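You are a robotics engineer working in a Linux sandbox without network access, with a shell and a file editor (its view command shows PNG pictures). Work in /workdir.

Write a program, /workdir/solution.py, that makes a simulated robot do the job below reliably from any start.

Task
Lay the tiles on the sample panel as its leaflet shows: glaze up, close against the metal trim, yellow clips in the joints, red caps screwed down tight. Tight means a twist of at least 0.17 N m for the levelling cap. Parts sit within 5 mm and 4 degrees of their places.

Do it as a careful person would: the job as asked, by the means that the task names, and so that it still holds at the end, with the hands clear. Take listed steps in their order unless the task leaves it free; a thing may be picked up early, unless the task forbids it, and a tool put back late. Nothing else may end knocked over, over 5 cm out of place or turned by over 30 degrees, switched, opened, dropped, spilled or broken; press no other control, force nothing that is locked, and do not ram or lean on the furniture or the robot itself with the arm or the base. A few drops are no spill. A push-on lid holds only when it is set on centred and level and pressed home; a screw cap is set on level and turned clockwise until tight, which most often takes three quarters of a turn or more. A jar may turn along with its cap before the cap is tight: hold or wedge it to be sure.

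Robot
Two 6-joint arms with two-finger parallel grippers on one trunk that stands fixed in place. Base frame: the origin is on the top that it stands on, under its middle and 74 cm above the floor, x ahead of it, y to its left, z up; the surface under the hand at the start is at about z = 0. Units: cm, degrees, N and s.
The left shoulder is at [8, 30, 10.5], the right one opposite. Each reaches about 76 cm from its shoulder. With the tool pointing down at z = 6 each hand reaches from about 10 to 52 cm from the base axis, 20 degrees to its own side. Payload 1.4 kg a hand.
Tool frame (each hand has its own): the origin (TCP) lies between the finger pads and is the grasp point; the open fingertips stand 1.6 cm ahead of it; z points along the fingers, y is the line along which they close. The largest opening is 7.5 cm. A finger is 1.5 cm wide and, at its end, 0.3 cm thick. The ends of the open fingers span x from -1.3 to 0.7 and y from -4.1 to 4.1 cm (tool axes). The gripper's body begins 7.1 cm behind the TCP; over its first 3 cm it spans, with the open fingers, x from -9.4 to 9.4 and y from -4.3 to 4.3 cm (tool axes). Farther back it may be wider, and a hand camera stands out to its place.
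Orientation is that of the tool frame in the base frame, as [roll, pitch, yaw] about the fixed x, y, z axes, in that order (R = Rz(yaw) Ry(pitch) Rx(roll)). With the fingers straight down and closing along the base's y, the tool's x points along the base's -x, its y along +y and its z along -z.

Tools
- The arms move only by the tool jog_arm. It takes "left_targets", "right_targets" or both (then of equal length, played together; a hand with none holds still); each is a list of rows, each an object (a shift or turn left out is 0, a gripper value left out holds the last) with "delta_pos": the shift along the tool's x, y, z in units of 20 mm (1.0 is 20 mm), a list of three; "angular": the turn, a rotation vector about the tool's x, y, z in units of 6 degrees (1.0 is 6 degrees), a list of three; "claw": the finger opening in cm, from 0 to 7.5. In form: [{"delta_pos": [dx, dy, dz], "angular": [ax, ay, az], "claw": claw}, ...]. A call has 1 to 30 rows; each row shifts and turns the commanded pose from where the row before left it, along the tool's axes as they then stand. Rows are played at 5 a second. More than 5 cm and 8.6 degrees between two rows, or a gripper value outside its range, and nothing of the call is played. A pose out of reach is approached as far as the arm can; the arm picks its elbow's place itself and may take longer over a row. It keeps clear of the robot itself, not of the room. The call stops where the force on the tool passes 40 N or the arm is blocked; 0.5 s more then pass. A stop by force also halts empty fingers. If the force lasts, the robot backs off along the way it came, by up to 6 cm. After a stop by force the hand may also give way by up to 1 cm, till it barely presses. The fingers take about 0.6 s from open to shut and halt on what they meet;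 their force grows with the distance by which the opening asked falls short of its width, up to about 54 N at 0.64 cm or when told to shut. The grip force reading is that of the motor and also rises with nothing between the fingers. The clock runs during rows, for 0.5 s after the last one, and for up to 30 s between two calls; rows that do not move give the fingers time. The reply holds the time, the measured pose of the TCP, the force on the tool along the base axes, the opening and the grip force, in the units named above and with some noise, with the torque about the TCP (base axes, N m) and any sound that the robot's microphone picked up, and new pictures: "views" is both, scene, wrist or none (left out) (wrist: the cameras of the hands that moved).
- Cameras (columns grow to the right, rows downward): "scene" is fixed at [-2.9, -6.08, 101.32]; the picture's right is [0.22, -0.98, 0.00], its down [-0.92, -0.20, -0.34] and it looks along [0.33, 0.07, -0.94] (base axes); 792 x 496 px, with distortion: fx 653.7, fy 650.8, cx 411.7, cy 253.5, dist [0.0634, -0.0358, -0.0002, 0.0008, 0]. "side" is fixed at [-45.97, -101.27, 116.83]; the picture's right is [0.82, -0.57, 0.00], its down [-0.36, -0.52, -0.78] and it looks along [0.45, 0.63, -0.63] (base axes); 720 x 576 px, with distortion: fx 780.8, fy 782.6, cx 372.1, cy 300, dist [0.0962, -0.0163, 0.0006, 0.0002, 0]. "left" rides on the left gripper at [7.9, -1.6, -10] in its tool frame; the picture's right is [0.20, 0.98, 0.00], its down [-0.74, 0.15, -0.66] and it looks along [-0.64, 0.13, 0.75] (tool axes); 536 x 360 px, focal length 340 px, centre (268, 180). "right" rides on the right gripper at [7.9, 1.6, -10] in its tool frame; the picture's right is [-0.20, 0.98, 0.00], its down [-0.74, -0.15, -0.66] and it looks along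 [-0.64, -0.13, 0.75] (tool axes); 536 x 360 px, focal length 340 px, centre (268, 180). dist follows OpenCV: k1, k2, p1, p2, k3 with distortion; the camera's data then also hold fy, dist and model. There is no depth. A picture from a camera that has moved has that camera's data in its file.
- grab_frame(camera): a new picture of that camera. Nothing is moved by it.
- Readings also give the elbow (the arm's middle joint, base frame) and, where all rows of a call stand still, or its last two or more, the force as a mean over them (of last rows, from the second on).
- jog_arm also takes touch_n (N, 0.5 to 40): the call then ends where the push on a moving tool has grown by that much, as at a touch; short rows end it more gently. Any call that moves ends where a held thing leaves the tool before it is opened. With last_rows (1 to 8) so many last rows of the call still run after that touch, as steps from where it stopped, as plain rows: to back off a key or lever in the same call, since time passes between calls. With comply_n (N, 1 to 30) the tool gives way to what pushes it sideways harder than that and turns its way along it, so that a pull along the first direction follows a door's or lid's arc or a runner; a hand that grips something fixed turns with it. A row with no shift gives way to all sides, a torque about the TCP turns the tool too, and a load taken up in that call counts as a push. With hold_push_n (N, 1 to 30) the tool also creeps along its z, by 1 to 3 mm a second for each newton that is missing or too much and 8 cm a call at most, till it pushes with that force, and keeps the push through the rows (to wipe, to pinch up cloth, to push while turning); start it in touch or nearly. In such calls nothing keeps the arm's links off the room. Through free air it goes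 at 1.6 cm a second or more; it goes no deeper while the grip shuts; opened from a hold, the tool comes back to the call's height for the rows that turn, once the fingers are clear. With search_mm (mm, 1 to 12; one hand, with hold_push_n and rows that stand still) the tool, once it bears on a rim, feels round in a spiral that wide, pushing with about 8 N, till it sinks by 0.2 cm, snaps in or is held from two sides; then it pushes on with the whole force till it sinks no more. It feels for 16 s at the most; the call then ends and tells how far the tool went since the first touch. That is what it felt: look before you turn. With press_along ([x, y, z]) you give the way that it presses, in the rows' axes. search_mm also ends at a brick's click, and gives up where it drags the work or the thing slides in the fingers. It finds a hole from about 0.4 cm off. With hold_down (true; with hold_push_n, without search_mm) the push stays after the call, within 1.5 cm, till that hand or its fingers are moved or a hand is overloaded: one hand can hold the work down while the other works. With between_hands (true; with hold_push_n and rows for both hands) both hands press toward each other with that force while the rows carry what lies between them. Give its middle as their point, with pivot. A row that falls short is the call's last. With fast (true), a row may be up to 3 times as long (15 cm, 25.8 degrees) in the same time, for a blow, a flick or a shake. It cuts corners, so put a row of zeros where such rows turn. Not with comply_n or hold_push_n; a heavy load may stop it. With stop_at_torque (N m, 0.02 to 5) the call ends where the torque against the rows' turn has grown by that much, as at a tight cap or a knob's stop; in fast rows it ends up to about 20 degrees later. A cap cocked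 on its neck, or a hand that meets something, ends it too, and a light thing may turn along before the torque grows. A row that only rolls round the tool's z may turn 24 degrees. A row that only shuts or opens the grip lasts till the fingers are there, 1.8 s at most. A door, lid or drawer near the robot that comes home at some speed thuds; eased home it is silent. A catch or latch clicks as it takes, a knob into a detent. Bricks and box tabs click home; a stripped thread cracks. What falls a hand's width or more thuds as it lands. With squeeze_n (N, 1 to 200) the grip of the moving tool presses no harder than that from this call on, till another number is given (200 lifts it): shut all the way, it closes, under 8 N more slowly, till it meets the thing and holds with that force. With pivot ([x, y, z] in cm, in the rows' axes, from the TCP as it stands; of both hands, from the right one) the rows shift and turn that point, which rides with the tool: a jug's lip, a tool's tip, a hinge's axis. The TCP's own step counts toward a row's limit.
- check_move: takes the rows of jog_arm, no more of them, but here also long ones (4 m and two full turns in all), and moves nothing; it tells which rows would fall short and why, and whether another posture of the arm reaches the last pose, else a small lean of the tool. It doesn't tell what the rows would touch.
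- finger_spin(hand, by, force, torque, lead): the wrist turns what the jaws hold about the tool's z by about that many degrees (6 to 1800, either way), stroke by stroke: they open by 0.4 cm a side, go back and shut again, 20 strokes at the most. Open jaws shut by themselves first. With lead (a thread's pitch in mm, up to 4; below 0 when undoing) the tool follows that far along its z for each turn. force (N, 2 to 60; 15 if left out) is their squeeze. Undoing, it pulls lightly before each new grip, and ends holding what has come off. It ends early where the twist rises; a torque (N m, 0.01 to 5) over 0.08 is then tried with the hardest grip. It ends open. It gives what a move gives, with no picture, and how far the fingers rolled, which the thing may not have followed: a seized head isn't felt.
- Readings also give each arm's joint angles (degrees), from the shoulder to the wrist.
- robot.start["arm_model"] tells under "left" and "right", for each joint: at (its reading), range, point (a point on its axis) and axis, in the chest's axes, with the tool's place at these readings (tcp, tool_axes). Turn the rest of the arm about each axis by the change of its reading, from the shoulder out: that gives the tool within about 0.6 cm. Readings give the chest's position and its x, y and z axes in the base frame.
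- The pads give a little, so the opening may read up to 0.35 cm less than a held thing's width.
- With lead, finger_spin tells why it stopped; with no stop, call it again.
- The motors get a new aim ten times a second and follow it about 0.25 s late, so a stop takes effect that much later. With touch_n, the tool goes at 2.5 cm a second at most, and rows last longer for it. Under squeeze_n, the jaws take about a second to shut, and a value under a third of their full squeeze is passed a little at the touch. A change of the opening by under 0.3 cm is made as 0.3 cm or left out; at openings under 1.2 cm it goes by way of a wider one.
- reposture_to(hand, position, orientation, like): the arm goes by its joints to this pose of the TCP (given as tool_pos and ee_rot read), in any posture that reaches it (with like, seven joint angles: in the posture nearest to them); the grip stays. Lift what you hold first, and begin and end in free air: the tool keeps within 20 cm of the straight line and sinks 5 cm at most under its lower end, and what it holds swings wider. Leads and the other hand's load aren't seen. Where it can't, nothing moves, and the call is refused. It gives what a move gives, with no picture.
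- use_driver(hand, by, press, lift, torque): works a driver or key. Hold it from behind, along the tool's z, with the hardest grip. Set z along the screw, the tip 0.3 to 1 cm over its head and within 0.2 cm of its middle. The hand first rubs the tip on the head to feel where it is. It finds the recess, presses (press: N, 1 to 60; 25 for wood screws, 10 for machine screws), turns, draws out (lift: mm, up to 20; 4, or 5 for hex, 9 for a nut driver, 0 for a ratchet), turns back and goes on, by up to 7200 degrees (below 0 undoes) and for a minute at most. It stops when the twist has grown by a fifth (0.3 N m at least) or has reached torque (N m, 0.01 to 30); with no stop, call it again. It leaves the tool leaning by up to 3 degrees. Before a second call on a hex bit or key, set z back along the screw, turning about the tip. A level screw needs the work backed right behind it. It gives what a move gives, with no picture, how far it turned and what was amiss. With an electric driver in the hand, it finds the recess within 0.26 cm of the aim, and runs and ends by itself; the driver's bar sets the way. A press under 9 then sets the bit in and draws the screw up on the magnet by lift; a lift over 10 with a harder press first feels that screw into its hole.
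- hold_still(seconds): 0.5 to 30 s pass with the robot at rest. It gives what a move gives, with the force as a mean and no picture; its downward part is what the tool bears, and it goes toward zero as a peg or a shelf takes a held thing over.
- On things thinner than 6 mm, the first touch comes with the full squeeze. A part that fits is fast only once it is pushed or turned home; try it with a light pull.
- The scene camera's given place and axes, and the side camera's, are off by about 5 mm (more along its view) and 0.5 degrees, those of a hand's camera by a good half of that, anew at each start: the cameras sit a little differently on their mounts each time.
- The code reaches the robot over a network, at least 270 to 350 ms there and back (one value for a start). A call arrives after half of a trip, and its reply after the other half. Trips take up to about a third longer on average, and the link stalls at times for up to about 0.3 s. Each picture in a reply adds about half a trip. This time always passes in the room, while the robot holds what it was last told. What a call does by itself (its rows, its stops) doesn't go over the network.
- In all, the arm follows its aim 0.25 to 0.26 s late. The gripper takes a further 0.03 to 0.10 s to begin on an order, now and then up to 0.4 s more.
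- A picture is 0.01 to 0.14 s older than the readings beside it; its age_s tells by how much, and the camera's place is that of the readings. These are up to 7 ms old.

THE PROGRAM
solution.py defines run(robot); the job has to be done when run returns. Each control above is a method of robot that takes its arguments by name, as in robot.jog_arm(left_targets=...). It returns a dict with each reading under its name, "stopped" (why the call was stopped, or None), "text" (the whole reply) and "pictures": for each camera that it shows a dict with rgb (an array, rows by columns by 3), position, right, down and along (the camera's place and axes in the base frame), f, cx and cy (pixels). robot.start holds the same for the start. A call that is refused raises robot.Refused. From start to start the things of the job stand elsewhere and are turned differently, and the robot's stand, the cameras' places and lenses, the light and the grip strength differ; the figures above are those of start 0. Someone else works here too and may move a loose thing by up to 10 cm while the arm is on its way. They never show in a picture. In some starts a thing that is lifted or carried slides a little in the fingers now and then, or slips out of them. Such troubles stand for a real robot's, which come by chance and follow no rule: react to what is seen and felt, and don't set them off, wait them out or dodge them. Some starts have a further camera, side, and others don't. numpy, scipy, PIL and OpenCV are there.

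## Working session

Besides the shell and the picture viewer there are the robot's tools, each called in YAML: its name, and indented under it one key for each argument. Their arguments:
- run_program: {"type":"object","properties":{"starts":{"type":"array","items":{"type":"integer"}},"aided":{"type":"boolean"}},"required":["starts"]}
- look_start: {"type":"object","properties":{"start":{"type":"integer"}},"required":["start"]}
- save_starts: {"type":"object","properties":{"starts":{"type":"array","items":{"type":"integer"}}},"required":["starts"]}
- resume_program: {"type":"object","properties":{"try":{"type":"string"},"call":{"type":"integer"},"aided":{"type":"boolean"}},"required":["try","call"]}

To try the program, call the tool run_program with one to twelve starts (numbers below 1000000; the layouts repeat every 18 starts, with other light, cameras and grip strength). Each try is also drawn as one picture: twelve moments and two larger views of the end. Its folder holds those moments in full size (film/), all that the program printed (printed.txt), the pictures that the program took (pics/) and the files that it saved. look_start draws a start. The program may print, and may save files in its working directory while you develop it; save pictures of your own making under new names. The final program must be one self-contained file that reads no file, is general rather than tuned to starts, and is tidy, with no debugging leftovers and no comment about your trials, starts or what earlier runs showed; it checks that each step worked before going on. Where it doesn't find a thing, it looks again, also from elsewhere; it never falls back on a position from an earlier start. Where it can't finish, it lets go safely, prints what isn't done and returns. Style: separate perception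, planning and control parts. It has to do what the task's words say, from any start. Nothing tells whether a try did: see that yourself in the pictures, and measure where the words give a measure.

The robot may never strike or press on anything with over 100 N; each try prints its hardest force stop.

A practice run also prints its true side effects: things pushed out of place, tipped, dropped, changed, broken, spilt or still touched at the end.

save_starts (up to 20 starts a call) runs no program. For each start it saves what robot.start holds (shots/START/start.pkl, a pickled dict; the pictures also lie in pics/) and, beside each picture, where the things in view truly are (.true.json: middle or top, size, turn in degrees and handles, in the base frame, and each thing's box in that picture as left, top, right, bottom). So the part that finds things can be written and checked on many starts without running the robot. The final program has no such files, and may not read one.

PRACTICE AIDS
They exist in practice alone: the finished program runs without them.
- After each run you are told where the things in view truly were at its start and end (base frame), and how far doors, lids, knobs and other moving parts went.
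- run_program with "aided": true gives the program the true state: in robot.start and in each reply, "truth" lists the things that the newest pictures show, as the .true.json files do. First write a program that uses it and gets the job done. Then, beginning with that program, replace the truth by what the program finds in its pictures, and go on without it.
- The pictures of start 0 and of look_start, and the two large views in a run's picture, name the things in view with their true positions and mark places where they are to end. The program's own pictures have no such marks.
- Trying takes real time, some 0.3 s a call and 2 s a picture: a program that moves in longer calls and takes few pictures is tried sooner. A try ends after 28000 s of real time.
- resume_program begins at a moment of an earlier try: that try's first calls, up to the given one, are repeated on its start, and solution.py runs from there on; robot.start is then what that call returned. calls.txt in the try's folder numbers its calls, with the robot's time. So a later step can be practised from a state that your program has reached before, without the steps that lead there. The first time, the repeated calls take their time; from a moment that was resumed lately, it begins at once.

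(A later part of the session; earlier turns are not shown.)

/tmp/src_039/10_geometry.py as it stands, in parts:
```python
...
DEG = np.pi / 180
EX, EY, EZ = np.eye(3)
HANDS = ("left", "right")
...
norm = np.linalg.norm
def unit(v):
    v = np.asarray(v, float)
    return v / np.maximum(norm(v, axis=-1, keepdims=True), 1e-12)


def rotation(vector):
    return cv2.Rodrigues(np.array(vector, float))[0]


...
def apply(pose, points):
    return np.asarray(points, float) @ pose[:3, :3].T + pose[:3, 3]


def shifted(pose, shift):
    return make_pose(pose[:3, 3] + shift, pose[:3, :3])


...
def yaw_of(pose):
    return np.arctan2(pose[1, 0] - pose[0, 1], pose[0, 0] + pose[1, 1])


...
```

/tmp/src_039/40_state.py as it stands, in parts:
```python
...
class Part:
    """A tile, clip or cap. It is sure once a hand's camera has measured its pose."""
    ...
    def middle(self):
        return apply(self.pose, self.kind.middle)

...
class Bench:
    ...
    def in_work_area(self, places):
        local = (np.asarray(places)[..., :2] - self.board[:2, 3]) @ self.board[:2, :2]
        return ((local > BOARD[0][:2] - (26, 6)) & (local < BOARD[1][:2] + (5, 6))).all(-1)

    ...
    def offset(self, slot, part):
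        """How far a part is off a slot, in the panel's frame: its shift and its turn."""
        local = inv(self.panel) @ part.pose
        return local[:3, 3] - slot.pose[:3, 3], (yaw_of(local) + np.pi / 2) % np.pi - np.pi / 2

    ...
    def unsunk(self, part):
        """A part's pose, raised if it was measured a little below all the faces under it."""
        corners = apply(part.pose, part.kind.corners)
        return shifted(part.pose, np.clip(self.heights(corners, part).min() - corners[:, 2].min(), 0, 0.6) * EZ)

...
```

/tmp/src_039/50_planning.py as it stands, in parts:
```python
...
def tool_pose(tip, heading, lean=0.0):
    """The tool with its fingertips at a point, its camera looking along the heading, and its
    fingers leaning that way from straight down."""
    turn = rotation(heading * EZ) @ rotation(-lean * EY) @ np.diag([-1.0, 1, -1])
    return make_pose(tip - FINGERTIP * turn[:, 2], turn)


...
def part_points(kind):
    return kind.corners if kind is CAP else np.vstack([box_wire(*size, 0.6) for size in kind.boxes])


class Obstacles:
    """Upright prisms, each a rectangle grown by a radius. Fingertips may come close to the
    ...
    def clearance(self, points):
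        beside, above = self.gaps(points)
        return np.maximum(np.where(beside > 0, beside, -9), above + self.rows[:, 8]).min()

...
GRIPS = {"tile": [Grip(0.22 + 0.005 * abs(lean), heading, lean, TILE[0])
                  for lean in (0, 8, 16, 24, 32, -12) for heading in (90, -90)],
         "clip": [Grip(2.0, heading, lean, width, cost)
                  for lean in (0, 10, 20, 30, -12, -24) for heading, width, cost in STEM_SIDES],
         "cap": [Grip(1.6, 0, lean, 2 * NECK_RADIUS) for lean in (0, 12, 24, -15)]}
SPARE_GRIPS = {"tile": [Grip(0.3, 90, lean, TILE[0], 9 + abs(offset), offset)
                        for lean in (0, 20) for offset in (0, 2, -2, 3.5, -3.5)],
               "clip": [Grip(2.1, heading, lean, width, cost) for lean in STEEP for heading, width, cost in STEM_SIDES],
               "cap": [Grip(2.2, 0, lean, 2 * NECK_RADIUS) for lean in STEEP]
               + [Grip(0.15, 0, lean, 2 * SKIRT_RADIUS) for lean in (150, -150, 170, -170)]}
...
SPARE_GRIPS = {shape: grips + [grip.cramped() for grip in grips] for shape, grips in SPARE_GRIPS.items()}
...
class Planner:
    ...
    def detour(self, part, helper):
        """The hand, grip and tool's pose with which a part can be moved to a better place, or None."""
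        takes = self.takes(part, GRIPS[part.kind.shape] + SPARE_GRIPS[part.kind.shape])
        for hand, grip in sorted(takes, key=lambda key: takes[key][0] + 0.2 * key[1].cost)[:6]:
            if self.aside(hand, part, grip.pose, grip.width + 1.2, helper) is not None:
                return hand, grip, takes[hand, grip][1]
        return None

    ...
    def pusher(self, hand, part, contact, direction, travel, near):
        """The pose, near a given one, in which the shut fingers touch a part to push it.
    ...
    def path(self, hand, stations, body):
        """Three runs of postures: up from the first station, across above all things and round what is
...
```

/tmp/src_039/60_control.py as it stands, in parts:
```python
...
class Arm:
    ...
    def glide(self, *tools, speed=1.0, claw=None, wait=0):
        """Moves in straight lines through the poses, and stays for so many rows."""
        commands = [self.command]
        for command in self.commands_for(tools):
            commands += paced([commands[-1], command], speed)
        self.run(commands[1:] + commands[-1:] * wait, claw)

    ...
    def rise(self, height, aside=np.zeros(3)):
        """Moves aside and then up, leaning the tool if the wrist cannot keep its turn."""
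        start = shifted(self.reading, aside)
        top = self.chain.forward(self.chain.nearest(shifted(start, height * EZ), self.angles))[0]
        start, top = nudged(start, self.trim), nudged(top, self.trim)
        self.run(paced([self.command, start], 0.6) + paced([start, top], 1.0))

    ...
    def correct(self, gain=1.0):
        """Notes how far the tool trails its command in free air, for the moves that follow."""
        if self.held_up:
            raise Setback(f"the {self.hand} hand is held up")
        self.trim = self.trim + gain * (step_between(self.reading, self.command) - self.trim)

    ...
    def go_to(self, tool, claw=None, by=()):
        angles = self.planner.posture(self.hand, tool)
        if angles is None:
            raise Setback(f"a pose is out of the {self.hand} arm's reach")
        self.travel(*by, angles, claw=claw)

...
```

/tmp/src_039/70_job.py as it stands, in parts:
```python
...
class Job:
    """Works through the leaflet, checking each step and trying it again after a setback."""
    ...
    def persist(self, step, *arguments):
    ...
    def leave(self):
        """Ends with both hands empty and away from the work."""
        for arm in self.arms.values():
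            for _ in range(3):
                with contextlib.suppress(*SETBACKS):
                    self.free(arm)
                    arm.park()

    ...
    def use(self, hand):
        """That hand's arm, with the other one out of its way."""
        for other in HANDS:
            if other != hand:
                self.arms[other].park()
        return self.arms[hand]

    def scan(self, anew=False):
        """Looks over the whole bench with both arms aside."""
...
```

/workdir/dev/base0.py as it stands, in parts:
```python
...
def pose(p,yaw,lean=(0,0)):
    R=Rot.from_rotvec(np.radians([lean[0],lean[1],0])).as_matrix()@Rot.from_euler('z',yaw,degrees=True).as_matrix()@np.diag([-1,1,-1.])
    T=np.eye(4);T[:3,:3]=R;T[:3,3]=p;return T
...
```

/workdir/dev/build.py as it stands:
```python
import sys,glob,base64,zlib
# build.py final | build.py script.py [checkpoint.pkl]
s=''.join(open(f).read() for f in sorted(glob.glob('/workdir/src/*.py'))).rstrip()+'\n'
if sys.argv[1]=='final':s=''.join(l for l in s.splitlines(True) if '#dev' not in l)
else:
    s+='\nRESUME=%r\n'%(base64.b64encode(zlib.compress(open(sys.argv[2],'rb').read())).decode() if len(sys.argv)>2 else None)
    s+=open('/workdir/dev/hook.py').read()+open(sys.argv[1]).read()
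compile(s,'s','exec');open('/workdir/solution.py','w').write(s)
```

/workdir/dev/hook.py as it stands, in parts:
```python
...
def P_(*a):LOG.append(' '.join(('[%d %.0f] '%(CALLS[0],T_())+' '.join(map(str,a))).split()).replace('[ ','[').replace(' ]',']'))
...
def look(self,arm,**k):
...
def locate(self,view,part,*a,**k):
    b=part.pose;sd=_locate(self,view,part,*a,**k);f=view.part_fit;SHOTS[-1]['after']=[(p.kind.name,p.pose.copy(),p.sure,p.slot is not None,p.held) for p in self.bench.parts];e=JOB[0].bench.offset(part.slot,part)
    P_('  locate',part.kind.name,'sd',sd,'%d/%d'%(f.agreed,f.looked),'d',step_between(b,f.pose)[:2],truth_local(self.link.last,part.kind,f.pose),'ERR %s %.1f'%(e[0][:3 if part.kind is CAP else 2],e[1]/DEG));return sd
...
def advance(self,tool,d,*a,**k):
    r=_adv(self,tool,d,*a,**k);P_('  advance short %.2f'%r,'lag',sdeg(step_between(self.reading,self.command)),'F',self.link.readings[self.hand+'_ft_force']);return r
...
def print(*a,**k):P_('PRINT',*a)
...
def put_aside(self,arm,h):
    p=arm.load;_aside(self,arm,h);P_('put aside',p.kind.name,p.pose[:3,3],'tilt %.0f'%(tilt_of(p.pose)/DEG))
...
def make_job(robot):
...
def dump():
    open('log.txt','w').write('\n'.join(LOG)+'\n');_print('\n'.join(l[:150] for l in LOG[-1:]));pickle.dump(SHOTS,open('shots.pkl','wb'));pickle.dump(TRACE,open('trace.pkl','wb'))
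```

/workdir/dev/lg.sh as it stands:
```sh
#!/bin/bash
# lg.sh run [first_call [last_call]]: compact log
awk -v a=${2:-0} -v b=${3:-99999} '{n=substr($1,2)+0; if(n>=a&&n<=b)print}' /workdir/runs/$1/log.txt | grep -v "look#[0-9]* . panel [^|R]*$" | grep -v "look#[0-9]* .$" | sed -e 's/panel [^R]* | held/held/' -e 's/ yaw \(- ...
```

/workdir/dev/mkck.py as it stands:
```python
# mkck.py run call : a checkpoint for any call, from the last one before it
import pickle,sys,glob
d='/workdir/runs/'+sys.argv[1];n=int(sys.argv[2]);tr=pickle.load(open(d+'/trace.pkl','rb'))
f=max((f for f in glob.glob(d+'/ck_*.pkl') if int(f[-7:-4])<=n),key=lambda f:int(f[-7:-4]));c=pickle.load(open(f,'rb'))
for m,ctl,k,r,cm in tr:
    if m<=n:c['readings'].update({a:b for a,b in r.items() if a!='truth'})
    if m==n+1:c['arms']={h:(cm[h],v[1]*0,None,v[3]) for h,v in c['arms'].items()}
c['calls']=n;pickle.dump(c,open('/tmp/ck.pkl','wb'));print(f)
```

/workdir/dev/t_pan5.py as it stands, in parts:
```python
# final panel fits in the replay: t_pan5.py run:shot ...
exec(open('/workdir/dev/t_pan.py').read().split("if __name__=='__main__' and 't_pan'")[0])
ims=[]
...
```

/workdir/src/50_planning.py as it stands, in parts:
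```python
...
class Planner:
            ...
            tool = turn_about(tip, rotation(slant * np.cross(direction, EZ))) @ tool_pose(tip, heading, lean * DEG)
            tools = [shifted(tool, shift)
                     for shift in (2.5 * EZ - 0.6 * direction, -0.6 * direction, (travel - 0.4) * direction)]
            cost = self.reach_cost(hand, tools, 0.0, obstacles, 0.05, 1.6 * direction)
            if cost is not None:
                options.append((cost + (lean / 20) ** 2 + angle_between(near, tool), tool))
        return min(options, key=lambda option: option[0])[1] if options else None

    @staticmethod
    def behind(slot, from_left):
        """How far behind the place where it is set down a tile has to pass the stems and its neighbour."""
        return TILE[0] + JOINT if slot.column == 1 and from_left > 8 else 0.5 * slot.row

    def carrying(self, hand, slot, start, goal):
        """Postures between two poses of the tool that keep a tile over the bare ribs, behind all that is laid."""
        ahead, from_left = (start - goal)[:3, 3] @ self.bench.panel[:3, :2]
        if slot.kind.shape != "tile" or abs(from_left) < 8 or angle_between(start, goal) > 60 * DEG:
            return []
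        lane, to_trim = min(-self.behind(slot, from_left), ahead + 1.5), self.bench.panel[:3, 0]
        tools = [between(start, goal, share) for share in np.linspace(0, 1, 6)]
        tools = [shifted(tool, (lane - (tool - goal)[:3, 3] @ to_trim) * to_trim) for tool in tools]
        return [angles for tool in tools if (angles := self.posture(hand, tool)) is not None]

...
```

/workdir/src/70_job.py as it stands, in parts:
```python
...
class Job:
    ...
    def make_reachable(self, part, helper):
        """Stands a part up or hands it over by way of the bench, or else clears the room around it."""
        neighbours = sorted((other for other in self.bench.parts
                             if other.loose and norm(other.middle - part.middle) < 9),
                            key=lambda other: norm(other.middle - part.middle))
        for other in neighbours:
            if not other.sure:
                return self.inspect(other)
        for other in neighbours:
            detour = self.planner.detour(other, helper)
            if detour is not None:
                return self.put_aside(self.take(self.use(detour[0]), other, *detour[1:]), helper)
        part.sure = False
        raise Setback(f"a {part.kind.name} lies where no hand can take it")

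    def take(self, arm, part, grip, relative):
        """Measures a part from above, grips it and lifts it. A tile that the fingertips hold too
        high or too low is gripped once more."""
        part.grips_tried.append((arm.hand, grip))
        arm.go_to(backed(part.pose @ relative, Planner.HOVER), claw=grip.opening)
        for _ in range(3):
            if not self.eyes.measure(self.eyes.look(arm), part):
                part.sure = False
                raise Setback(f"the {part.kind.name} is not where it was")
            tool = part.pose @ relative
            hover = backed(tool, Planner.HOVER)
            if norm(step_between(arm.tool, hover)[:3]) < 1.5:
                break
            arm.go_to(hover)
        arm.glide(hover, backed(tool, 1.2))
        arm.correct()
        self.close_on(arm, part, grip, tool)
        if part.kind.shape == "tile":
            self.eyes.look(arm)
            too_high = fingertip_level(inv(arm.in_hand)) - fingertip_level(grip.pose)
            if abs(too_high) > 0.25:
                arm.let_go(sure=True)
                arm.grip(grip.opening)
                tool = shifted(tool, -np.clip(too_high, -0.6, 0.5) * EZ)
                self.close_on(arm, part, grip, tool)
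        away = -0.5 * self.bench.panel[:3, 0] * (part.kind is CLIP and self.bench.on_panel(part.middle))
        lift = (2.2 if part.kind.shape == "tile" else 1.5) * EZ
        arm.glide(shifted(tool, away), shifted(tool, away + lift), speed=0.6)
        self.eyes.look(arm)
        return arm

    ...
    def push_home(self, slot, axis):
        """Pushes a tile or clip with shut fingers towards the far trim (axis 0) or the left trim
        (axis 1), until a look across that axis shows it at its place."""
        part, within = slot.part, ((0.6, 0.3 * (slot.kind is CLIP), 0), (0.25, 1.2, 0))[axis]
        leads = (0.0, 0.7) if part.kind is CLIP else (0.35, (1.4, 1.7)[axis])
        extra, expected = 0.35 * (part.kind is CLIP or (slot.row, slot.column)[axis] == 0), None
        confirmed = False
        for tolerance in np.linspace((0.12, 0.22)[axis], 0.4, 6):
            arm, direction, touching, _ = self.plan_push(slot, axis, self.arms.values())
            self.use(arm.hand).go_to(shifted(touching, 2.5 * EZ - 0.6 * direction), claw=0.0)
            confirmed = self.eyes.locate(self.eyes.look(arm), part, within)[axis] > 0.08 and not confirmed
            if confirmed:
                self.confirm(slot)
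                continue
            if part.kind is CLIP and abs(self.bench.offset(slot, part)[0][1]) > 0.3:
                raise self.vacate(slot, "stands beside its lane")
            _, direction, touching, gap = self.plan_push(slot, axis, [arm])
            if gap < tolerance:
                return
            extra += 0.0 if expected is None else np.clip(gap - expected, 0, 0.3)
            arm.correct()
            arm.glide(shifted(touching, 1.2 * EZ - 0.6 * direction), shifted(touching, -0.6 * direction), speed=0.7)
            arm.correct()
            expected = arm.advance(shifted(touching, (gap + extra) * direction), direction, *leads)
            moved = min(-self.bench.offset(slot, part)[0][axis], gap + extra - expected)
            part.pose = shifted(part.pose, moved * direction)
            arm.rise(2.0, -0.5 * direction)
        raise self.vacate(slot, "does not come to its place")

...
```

```bash
cd /workdir; cat > /tmp/e.py <<'EOF'
import sys
sys.path.insert(0,'/workdir/dev'); from ed import rep
rep('''    @staticmethod
    def behind(slot, from_left):''','''    def shove(self, part):
        """The hand, the tool's pose at first touch and the way of the shortest push over free ground
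        after which a part can be taken, or None."""
        obstacles, shape = Obstacles(self.bench, [part]), part.kind.shape
        points = apply(self.bench.unsunk(part), part_points(part.kind))
        low, core = points[:, 2].min(), points + 0.08 * (part.middle - points)
        body, least = points[points[:, 2] > low + 0.2] - part.middle, min(obstacles.clearance(core), 0.2) - 0.2
        for distance, heading in itertools.product((2, 4, 6, 8), range(0, 360, 90 if shape == "tile" else 45)):
            direction = rotation((yaw_of(part.pose) + heading * DEG) * EZ) @ EX
            way, contact = distance * direction, np.r_[part.middle[:2], low] + (body @ direction).min() * direction
            moved = Part(part.kind, shifted(part.pose, way))
            if (obstacles.clearance(np.linspace(core, core + way, 1 + distance).reshape(-1, 3)) > least
                    and self.bench.in_work_area(moved.middle)
                    and any(self.take(hand, moved, grip, obstacles)
                            for grip in GRIPS[shape] + SPARE_GRIPS[shape] for hand in HANDS)):
                for hand in sorted(HANDS, key=lambda hand: norm(contact - self.chains[hand].base)):
                    tool = self.pusher(hand, part, contact, direction, distance, tool_pose(contact, 0.0))
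                    if tool is not None:
                        return hand, tool, way
        return None

    @staticmethod
    def behind(slot, from_left):''')
rep('''        """Postures between two poses of the tool that keep a tile over the bare ribs, behind all that is laid."""
''','''        """Postures between two poses of the tool that keep a tile over the bare ribs, behind all that is laid.
        One for the first row leaves the other tiles on the rack before it moves back."""
''')
rep('''for share in np.linspace(0, 1, 6)]''','''for share in np.linspace(0.4 * (slot.row == 0), 1, 6)]''')
rep('''                return self.put_aside(self.take(self.use(detour[0]), other, *detour[1:]), helper)
''','''                return self.put_aside(self.take(self.use(detour[0]), other, *detour[1:]), helper)
        for other in neighbours:
            push = self.planner.shove(other)
            if push is not None:
                return self.shove(self.use(push[0]), other, *push[1:])
''')
rep('''    def take(self, arm, part, grip, relative):
''','''    def shove(self, arm, part, touching, way):
        """Pushes a loose part along with shut fingers, and looks where it has got to."""
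        self.hover_to_push(arm, touching, unit(way))
        self.push(arm, touching, unit(way), norm(way) + 0.3, (0.35, 1.2))
        part.pose, part.sure = shifted(part.pose, way), False
        self.scan()

    def hover_to_push(self, arm, touching, direction):
        arm.go_to(shifted(touching, 2.5 * EZ - 0.6 * direction), claw=0.0)
        return self.eyes.look(arm)

    def push(self, arm, touching, direction, distance, leads):
        """Comes down behind the pose of first touch, pushes and rises. Gives how far the tool stayed short."""
        arm.correct()
        arm.glide(shifted(touching, 1.2 * EZ - 0.6 * direction), shifted(touching, -0.6 * direction), speed=0.7)
        arm.correct()
        short = arm.advance(shifted(touching, distance * direction), direction, *leads)
        arm.rise(2.0, -0.5 * direction)
        return short

    def take(self, arm, part, grip, relative):
''')
rep('''            self.use(arm.hand).go_to(shifted(touching, 2.5 * EZ - 0.6 * direction), claw=0.0)
            confirmed = self.eyes.locate(self.eyes.look(arm), part, within)[axis] > 0.08 and not confirmed
''','''            view = self.hover_to_push(self.use(arm.hand), touching, direction)
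            confirmed = self.eyes.locate(view, part, within)[axis] > 0.08 and not confirmed
''')
rep('''            arm.correct()
            arm.glide(shifted(touching, 1.2 * EZ - 0.6 * direction), shifted(touching, -0.6 * direction), speed=0.7)
            arm.correct()
            expected = arm.advance(shifted(touching, (gap + extra) * direction), direction, *leads)
            moved = min(-self.bench.offset(slot, part)[0][axis], gap + extra - expected)
            part.pose = shifted(part.pose, moved * direction)
            arm.rise(2.0, -0.5 * direction)
''','''            expected = self.push(arm, touching, direction, gap + extra, leads)
            moved = min(-self.bench.offset(slot, part)[0][axis], gap + extra - expected)
            part.pose = shifted(part.pose, moved * direction)
''')
EOF
python /tmp/e.py; awk 'length>120' src/*.py; cat dev/hook.py | head -120; ls runs/039_start13/ck_*; W=170 dev/lg.sh 039_start13 20 50
```

```text
# ---- dev hook ----
import pickle,os,time,traceback,sys,types,base64,zlib
np.set_printoptions(precision=2,suppress=True,linewidth=220)
SHOTS=[];JOB=[None];CALLS=[0];TRACE=[]
def T_():return JOB[0].link.readings.get('time',0)
LOG=[]
def P_(*a):LOG.append(' '.join(('[%d %.0f] '%(CALLS[0],T_())+' '.join(map(str,a))).split()).replace('[ ','[').replace(' ]',']'))
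def sdeg(s):return np.r_[s[:3],s[3:]/DEG]
def truth_local(reply,kind,guess):
    th=reply.get('truth') or []
    if isinstance(th,dict):th=th.get('things',[])
    pn=[t for t in th if 'panel' in t['name']]
    if pn:JOB[0].tp=flat_pose((*pn[0]['centre'][:2],0),(pn[0]['yaw']+90)*DEG)@make_pose((8.6,15.3,0))
    c=[t for t in th if kind.name.split()[0] in t['name']]
    if not c or not hasattr(JOB[0],'tp'):return ''
    L=[apply(inv(JOB[0].tp),t['centre']) for t in c];g=apply(inv(JOB[0].bench.panel)@guess,(0,0,kind.corners[:,2].max()/2))
    i=int(np.argmin([norm(l-g) for l in L]));return 'est-true %s true %s yaw %.0f tilt %d'%(g-L[i],L[i],c[i]['yaw'],c[i]['tilt'])
_call=Link.call
def call(self,control,**k):
    CALLS[0]+=1;cm={h:a.command for h,a in JOB[0].arms.items()};r=_call(self,control,**k)
    if r.get('stopped'):P_('STOP',r['stopped'])
    TRACE.append((CALLS[0],control,k,{a:b for a,b in r.items() if a not in('pictures',)},cm))
    if r.get('pictures'):self.last=r
    return r
Link.call=call
_look=Eyes.look
def look(self,arm,**k):
    before=arm.tool;ih=arm.in_hand.copy();rec=dict(hand=arm.hand,before=before,in_hand0=ih,load=arm.load and arm.load.kind.name,panel0=self.bench.panel,parts=[(p.kind.name,p.pose.copy(),p.sure,p.slot is not None,p.held) for p in self.bench.parts])
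    try:v=_look(self,arm,**k)
    finally:
        rec.update(call=CALLS[0],reply=self.link.last,opening=arm.opening,mount=self.mounts.get(arm.hand),tool=arm.tool,panel=self.bench.panel,in_hand=arm.in_hand,angles=arm.angles,reading=arm.reading);SHOTS.append(rec)
    rec['after']=rec['parts'];f=getattr(v,'panel_fit',None);o='look#%d %s'%(len(SHOTS)-1,arm.hand[0])
    if f:o+=' panel %d/%d %s corr %s'%(f.agreed,f.looked,'' if v.shows_panel else 'REJ',sdeg(step_between(inv(rec['panel0'])@before,inv(self.bench.panel)@arm.tool)))
    if arm.load is not None:o+=' | held %d/%d d %s %s'%(v.load_fit.agreed,v.load_fit.looked,sdeg(step_between(ih,arm.in_hand)),truth_local(self.link.last,arm.load.kind,arm.load.pose))
    P_(o);return v
Eyes.look=look
_measure=Eyes.measure
def measure(self,view,part,*a,**k):
    b=part.pose;ok=_measure(self,view,part,*a,**k);f=view.part_fit;SHOTS[-1]['after']=[(p.kind.name,p.pose.copy(),p.sure,p.slot is not None,p.held) for p in self.bench.parts]
    P_('  measure',part.kind.name,ok,'%d/%d'%(f.agreed,f.looked),'d',sdeg(step_between(b,f.pose)),truth_local(self.link.last,part.kind,f.pose),'tilt %.0f'%(tilt_of(f.pose)/DEG));return ok
Eyes.measure=measure
_locate=Eyes.locate
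def locate(self,view,part,*a,**k):
    b=part.pose;sd=_locate(self,view,part,*a,**k);f=view.part_fit;SHOTS[-1]['after']=[(p.kind.name,p.pose.copy(),p.sure,p.slot is not None,p.held) for p in self.bench.parts];e=JOB[0].bench.offset(part.slot,part)
    P_('  locate',part.kind.name,'sd',sd,'%d/%d'%(f.agreed,f.looked),'d',step_between(b,f.pose)[:2],truth_local(self.link.last,part.kind,f.pose),'ERR %s %.1f'%(e[0][:3 if part.kind is CAP else 2],e[1]/DEG));return sd
Eyes.locate=locate
_note=Bench.note
def note(self,kind,pose,sure):
    if sure:P_('  detect',kind.name,pose[:3,3],'tilt %.0f'%(tilt_of(pose)/DEG),truth_local(JOB[0].link.last,kind,pose))
    return _note(self,kind,pose,sure)
Bench.note=note
_adv=Arm.advance
def advance(self,tool,d,*a,**k):
    r=_adv(self,tool,d,*a,**k);P_('  advance short %.2f'%r,'lag',sdeg(step_between(self.reading,self.command)),'F',self.link.readings[self.hand+'_ft_force']);return r
Arm.advance=advance
_feel=Arm.feel
def feel(self,tool,d):
    _feel(self,tool,d);P_('  feel past %.2f'%((self.tool-tool)[:3,3]@d),'lag',sdeg(step_between(self.reading,self.command))[:3],truth_local(self.link.readings,self.load.kind,self.tool@self.in_hand))
Arm.feel=feel
_relax=Arm.relax
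def relax(self,*a,**k):
    P_('  relax lag',sdeg(step_between(self.reading,self.command)),'F',self.link.readings[self.hand+'_ft_force'],'load at',(inv(JOB[0].bench.panel)@self.tool@self.in_hand)[:3,3]);return _relax(self,*a,**k)
Arm.relax=relax
_print=print
def print(*a,**k):P_('PRINT',*a)
_strain=Screwing.strain
def strain(self,*a):
    h=self.heading;r=_strain(self,*a);P_('  strain from %.0f to %.0f turned %.0f peak %.2f'%(h/DEG,self.heading/DEG,self.turned/DEG,r));return r
Screwing.strain=strain
_fill=Job.fill
def fill(self,slot):
    _fill(self,slot);checkpoint(str(slot))
Job.fill=fill
_take=Job.take
def take(self,arm,part,grip,rel):
    P_('take',part.kind.name,arm.hand,part.pose[:3,3],'lean %.0f'%(-np.arcsin(grip.pose[2,0])/DEG),'w',grip.width);return _take(self,arm,part,grip,rel)
Job.take=take
_aside=Job.put_aside
def put_aside(self,arm,h):
    p=arm.load;_aside(self,arm,h);P_('put aside',p.kind.name,p.pose[:3,3],'tilt %.0f'%(tilt_of(p.pose)/DEG))
Job.put_aside=put_aside
_flp=Eyes.find_loose_parts
def flp(self,view):
    _flp(self,view);P_('scan',' '.join('%s%s(%.0f,%.0f,%.1f)'%(p.kind.name[:2],'' if p.sure else '?',*p.pose[:3,3]) for p in self.bench.parts if p.loose))
Eyes.find_loose_parts=flp
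def state_of(job):
    b=job.bench;c=b.calibration
    return dict(calls=CALLS[0],state=c.state,cov=c.covariance,seen=c.last_seen_from,board=b.board,mounts=job.eyes.mounts,given=job.eyes.given_mounts,readings={k:v for k,v in job.link.readings.items() if k not in('pictures','truth')},
      parts=[(KINDS.index(p.kind),{k:v for k,v in vars(p).items() if k not in('kind','slot','grips_tried')},job.slots.index(p.slot) if p.slot else None) for p in b.parts],
      slots=[{k:v for k,v in vars(s).items() if k not in('kind','part','pose','under')} for s in job.slots],
      arms={h:(a.command,a.trim,b.parts.index(a.load) if a.load else None,a.in_hand) for h,a in job.arms.items()},
      start={k:job.link.robot.start[k] for k in('arm_model','chest position','chest axes')} if not hasattr(job,'start0') else job.start0)
def restore(job,d):
    b=job.bench;c=b.calibration;CALLS[0]=d['calls'];job.start0=d['start'];job.eyes.given_mounts=d['given']
    c.state,c.covariance,c.last_seen_from,b.board,job.eyes.mounts=d['state'],d['cov'],d['seen'],d['board'],d['mounts']
    for s,v in zip(job.slots,d['slots']):vars(s).update(v)
    for k,v,s in d['parts']:
        p=Part(KINDS[k],v['pose']);vars(p).update(v);b.parts.append(p)
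        if s is not None:p.slot=job.slots[s];p.slot.part=p;p.slot.done=d['slots'][s].get('done',True)
    for h,(cm,tr,l,ih) in d['arms'].items():
        a=job.arms[h];a.command,a.trim,a.in_hand=cm,tr,ih;a.load=None if l is None else b.parts[l]
def checkpoint(name):
    P_('== checkpoint',name);pickle.dump(state_of(JOB[0]),open('ck_%03d.pkl'%CALLS[0],'wb'))
def make_job(robot):
    d=pickle.loads(zlib.decompress(base64.b64decode(RESUME))) if RESUME else None
    if d:
        for k,v in d['start'].items():robot.start[k]=v
        if 'left' not in (robot.start.get('pictures') or {}) or 'right' not in robot.start['pictures']:
            robot.start['pictures']={h:dict(rgb=np.zeros((9,9,3)),f=1,cx=0,cy=0,right=EX,down=EY,along=EZ,position=EX) for h in HANDS}
        for k,v in d['readings'].items():robot.start.setdefault(k,v)
    job=JOB[0]=Job(robot);job.link.last=robot.start
    if d:restore(job,d)
    return job
def dump():
    open('log.txt','w').write('\n'.join(LOG)+'\n');_print('\n'.join(l[:150] for l in LOG[-1:]));pickle.dump(SHOTS,open('shots.pkl','wb'));pickle.dump(TRACE,open('trace.pkl','wb'))
runs/039_start13/ck_016.pkl
[22 59] look#7 l | held 60/60 d [-0.03 -0.02 -0.05 0.46 -0.29 0.05] est-true [0.01 0.4 -0.08] true [-1.1 12.2 2.2] -90
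[24 62] look#8 l | held 57/57 d [0.07 0. -0.06 0.41 0.05 0.02] est-true [-0.02 0.34 0.08] true [-1.1 12.2 3.8] yaw -90 tilt 1
[24 62] TESTDROP green tile 7 16
[25 64] PRINT Setback: the left arm stopped: test: the held thing left the tool.
[25 64] relax lag [0. 0. 0. 0. 0. 0.] F [2.0, -0.2, 0.7] load at [-3.59 5.58 6.33]
[30 72] scan gr?(30,47,1.7) gr?(38,47,1.7) wh?(30,-9,1.7) wh?(38,-9,1.7) wh?(46,-9,1.7) cl?(25,25,0.9) cl?(23,35,0.9) cl?(23,41,0.9) cl?(22,47,0.9) ca?(23,17,0.9) ca?(20,
[32 78] look#9 l panel 16/45 REJ corr [0. 0. -0. 0.01 -0. 0.02]
[32 78] measure green tile True 91/107 d [-0.25 0.28 0.08 -0.03 -0.31 -0.38] est-true [-0.18 0.16 0.03] true [-3.9 10.4 2.2] -90 tilt 0
[34 83] measure green tile True 104/104 d [0.25 -0.01 0.03 0.09 0.05 -0.5] est-true [-0.04 0.29 -0.02] true [-9.3 12.2 2.2] -90 tilt 0
[34 83] PRINT Setback: a green tile lies where no hand can take it.
[34 83] relax lag [-0.13 0.11 -0.09 0.01 -0.02 0.44] F [-0.6, -0.4, 0.2] load at [-12. 10.81 7.47]
[39 92] scan gr?(30,47,1.7) gr(38,47,1.7) wh?(30,-9,1.7) wh?(38,-9,1.7) wh?(46,-9,1.7) cl?(25,25,0.9) cl?(23,35,0.9) cl?(23,41,0.9) cl?(22,47,0.9) ca?(23,17,0.9) ca?(20,9
[41 99] measure green tile True 100/100 d [-0.07 0.32 0.06 0.03 -0.04 0.17] est-true [-0.01 0.19 0.01] true [-3.9 10.4 2.2] -90 tilt 0
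[41 99] PRINT Setback: a green tile lies where no hand can take it.
[41 99] relax lag [0.17 0.09 -0.16 0.09 0.2 0.01] F [0.9, 0.4, 0.4] load at [-5.55 7.51 7.58]
[46 109] scan gr?(30,47,1.7) gr(38,47,1.7) wh?(30,-9,1.7) wh?(38,-9,1.7) wh?(46,-9,1.7) cl?(25,25,0.9) cl?(23,35,0.9) cl?(23,41,0.9) cl?(22,47,0.9) ca?(23,17,0.9) ca?(20,
[48 116] measure green tile True 95/109 d [-0.24 0.28 0.24 -0.13 -2.21 -0.01] est-true [-0.18 0.16 0.19] true [-3.9 10.4 2.2] -90 tilt 2
[48 116] PRINT Setback: a green tile lies where no hand can take it.
[48 116] relax lag [0.27 0.04 -0.27 -0.3 0.18 -0.16] F [-1.0, 0.6, -0.8] load at [-6.79 11.67 7.81]
```

```bash
cd /workdir; python dev/mkck.py 039_start13 30; cat > dev/x8.py <<'EOF'


_shove=Job.shove
def shove(self,arm,part,t,way):
    P_('shove',part.kind.name,arm.hand,part.pose[:3,3],way);_shove(self,arm,part,t,way)
Job.shove=shove
def run(robot):
    job=make_job(robot)
    try:
        try:
            job.upset=True
            for count in range(1):job.persist(job.fill_all,job.slots[:count+1])
        except Setback as s:print('Giving up',s)
        job.leave();print('done',sum(s.done for s in job.slots))
    except Exception:P_(traceback.format_exc())
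    dump()
EOF
python dev/build.py dev/x8.py /tmp/ck.pkl
```

```text
/workdir/runs/039_start13/ck_016.pkl
```

resume_program:
  try: "039_start13"
  call: 30
  aided: true

```text
start 13: the program ran to its end; ended at 221 s after 74 calls; force stops 0; side effects: none; picture: runs/040_start13/film.png
truly, at the start (base frame, cm): tile sample panel middle [38.5, 19.5, 2.7], turned -90.0 degrees; green brick tile middle [46.0, 47.0, 2.2], turned -90.0 degrees; white brick tile middle [46.0, -8.0, 2.2], turned -90.0 degrees; white brick tile middle [37.8, -8.0, 2.2], turned -90.0 degrees; green brick tile middle [37.8, 47.0, 2.2], turned -90.0 degrees; green brick tile middle [29.6, 47.0, 2.2], turned -90.0 degrees; white brick tile middle [29.6, -8.0, 2.2], turned -90.0 degrees; levelling clip middle [21.7, 47.8, 2.9], turned 6.0 degrees; levelling clip middle [23.0, 42.1, 2.9], turned 43.0 degrees; levelling clip middle [23.0, 36.0, 2.9], turned 176.0 degrees; levelling clip middle [25.3, 25.8, 2.9], turned -18.0 degrees; levelling cap middle [23.0, 17.6, 2.4], turned 151.0 degrees; levelling cap middle [20.0, 9.0, 2.4], turned 171.0 degrees; levelling cap middle [13.9, 4.9, 1.5], turned 118.0 degrees; levelling cap middle [8.0, -6.6, 1.5], turned 152.0 degrees; wax tin middle [23.0, 83.5, 1.0], turned -90.0 degrees
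truly, at the end (base frame, cm): tile sample panel middle [38.5, 19.5, 2.7], turned -90.0 degrees; green brick tile middle [44.6, 27.2, 3.9], turned -90.0 degrees; white brick tile middle [46.0, -8.0, 2.2], turned -90.0 degrees; white brick tile middle [37.8, -8.0, 2.2], turned -90.0 degrees; green brick tile middle [37.8, 47.0, 2.2], turned -90.0 degrees; green brick tile middle [29.6, 47.0, 2.2], turned -90.0 degrees; white brick tile middle [29.6, -8.0, 2.2], turned -90.0 degrees; levelling clip middle [21.7, 47.8, 2.9], turned 6.0 degrees; levelling clip middle [23.0, 42.1, 2.9], turned 43.0 degrees; levelling clip middle [23.0, 36.0, 2.9], turned 176.0 degrees; levelling clip middle [25.3, 25.8, 2.9], turned -18.0 degrees; levelling cap middle [23.0, 17.6, 2.4], turned 151.0 degrees; levelling cap middle [20.0, 9.0, 2.4], turned 171.0 degrees; levelling cap middle [13.9, 4.9, 1.5], turned 118.0 degrees; levelling cap middle [8.0, -6.6, 1.5], turned 152.0 degrees; wax tin middle [23.0, 83.5, 1.0], turned -90.0 degrees
[104 220] PRINT done 1
```

```bash
cd /workdir; cut -c1-190 runs/040_start13/log.txt
```

```text
[31 73] scan gr?(30,47,1.7) gr?(38,47,1.7) wh?(30,-9,1.7) wh?(38,-9,1.7) wh?(46,-9,1.7) cl?(25,25,0.9) cl?(23,35,0.9) cl?(23,41,0.9) cl?(22,47,0.9) ca?(23,17,0.9) ca?(20,9,0.9) ca?(14,4,-0.0
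[33 79] look#0 l panel 17/45 REJ corr [0.03 0.04 -0. 0.11 -0. 0.19]
[33 79] measure green tile True 95/107 d [-0.2 0.28 0.07 -0.16 -2. -0.63] est-true [-0.15 0.15 0.02] true [-3.9 10.4 2.2] yaw -90 tilt 0 tilt 2
[35 84] look#1 l
[35 84] measure green tile True 103/104 d [0.21 0.07 0.04 0.11 0.04 -0.28] est-true [-0.08 0.37 -0.01] true [-9.3 12.2 2.2] yaw -90 tilt 0 tilt 0
[35 84] shove green tile left [43.42 44.9 1.77] [0.09 8. 0.]
[37 91] look#2 l panel 140/158 corr [-0.06 -0.02 0.1 -0.16 -0.04 0.1]
[42 104] advance short -0.07 lag [0.06 0.86 -0.24 1.94 -0.07 -0.05] F [-0.6, -2.3, 0.6]
[45 110] scan gr?(30,47,1.7) gr(38,47,1.7) wh?(30,-9,1.7) wh?(38,-9,1.7) wh?(46,-9,1.7) cl?(25,25,0.9) cl?(23,35,0.9) cl?(23,41,0.9) cl?(22,47,0.9) ca?(23,17,0.9) ca?(20,9,0.9) ca?(14,4,-0.0
[47 116] look#3 l
[47 116] measure green tile True 92/107 d [0.02 0.35 -0.06 -4.9 0.15 -1.51] est-true [-0.14 0.27 -0.01] true [-3.5 18.4 2.1] yaw -91 tilt 6 tilt 5
[47 116] take green tile left [43.89 52.97 1.64] lean 20 w 5.0
[49 123] look#4 l
[49 123] measure green tile True 73/73 d [-0.03 0.17 0.14 -0.5 -0.22 0.11] est-true [-0.18 0.44 0.13] true [-3.5 18.4 2.1] yaw -91 tilt 6 tilt 5
[53 129] look#5 l | held 50/51 d [-0.11 0. 0.02 0.46 -0.04 -0.04] est-true [-0.2 0.53 0.04] true [-3.5 18.4 2.1] yaw -91 tilt 6
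[55 131] look#6 l | held 50/50 d [0.05 -0.02 -0.01 0.17 -0.31 -0.1] est-true [-0.14 0.43 0.08] true [-3.7 18.3 3.7] yaw -91 tilt 6
[58 141] relax lag [0.11 -0.09 -0.47 -0.11 -0.35 -0.28] F [-0.9, -0.8, 4.7] load at [-35.3 17.45 0.2]
[61 145] put aside green tile [12.23 51.96 0.23] tilt 0
[63 148] look#7 l
[63 148] detect clip [21.99 47.86 0.99] tilt 0 est-true [-0.12 0.38 0.09] true [-25.4 13. 2.9] yaw 6 tilt 0
[63 148] measure green tile False 61/96 d [0.01 0.37 -0.17 -0.37 -0.27 0.07] est-true [-0.29 0.82 0.01] true [-35. 17. 0.5] yaw -90 tilt 0 tilt 0
[65 151] look#8 l
[65 151] measure green tile True 100/102 d [-0.04 -0.01 -0.12 -0.06 -0.25 0.24] est-true [-0.33 0.43 0.06] true [-35. 17. 0.5] yaw -90 tilt 0 tilt 0
[65 151] take green tile left [12.2 51.95 0.11] lean -0 w 5.0
[67 156] look#9 l
[67 156] measure green tile True 90/90 d [-0.05 0.18 0.01 -0.18 0.04 -0.3] est-true [-0.38 0.61 0.07] true [-35. 17. 0.5] yaw -90 tilt 0 tilt 0
[71 162] look#10 l | held 55/57 d [0.07 -0. 0.01 -0.05 -1.29 0.03] est-true [-0.24 0.5 0.13] true [-35.2 17. 0.5] yaw -90 tilt 0
[73 164] look#11 l | held 56/57 d [-0.04 0. 0.02 0.11 0.07 0.09] est-true [-0.28 0.4 0.21] true [-35.2 16.9 2.] yaw -90 tilt 0
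[75 171] look#12 l panel 174/194 corr [-0.05 0.08 0.02 -0.25 0.34 0.05] | held 55/61 d [-0.04 0.01 0. 0.28 0.05 -0.19] est-true [-0.02 0.24 -0.09] true [-3.8 -8.9 6.] yaw -90 tilt 1
[76 174] advance short 0.07 lag [0.06 -0.1 -0.07 -0.15 -0.4 -0.15] F [-0.7, 1.0, -0.5]
[82 183] feel past 0.34 lag [0.16 0.62 0.14] est-true [0.02 0.5 0.] true [-3.9 -7.6 4.3] yaw -90 tilt 2
[86 188] advance short -0.21 lag [0.19 0.16 0.13 0.51 -0.63 0.07] F [-0.1, -0.7, -1.3]
[86 188] relax lag [0.19 0.16 0.13 0.51 -0.63 0.07] F [-0.1, -0.7, -1.3] load at [-3.68 -7.58 3.42]
[91 194] look#13 l panel 238/262 corr [-0.02 -0.01 -0.03 -0.02 -0.04 -0.07]
[91 194] locate green tile sd [0.01 0.02 0.02] 62/67 d [-0.03 0.] est-true [-0.05 0.02 -0.02] true [-3.7 -7.6 3.9] yaw -90 tilt 0 ERR [-1.22 -0.05] -0.2
[96 203] advance short 0.21 lag [1.25 0.06 -0.25 0.58 -2.18 0.27] F [-3.5, 0.8, 1.0]
[99 208] look#14 l panel 241/268 corr [0. -0.13 -0.01 -0.03 0.04 -0.09]
[99 208] locate green tile sd [0.01 0.02 0.02] 51/67 d [-0.01 0.] est-true [-0.04 0.02 -0.02] true [-2.5 -7.6 3.9] yaw -90 tilt 0 ERR [-0.01 -0.05] 0.1
[101 212] look#15 l panel 196/197 corr [0.05 0.15 0.03 0.21 -0.2 0.12]
[101 212] locate green tile sd [0.02 0.03 0.02] 93/93 d [0.01 0.06] est-true [-0.03 0.08 -0.02] true [-2.5 -7.6 3.9] yaw -90 tilt 0 ERR [-0. 0.01] -0.1
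[101 212] == checkpoint green tile of row 1, left
[101 212] relax lag [-0.05 0. -0.19 0.16 0.36 -0.22] F [-1.1, 0.3, 0.3] load at [-2.68 -15.91 6.16]
[104 220] PRINT done 1
```

```bash
cd /workdir; cp -r src /tmp/src_041; python dev/build.py final; cp solution.py /tmp/solution_041.py; wc -l solution.py; grep -n "#dev\|truth\|open(" solution.py; python -m pyflakes solution.py 2>/dev/null | head
```

```text
2640 solution.py
```

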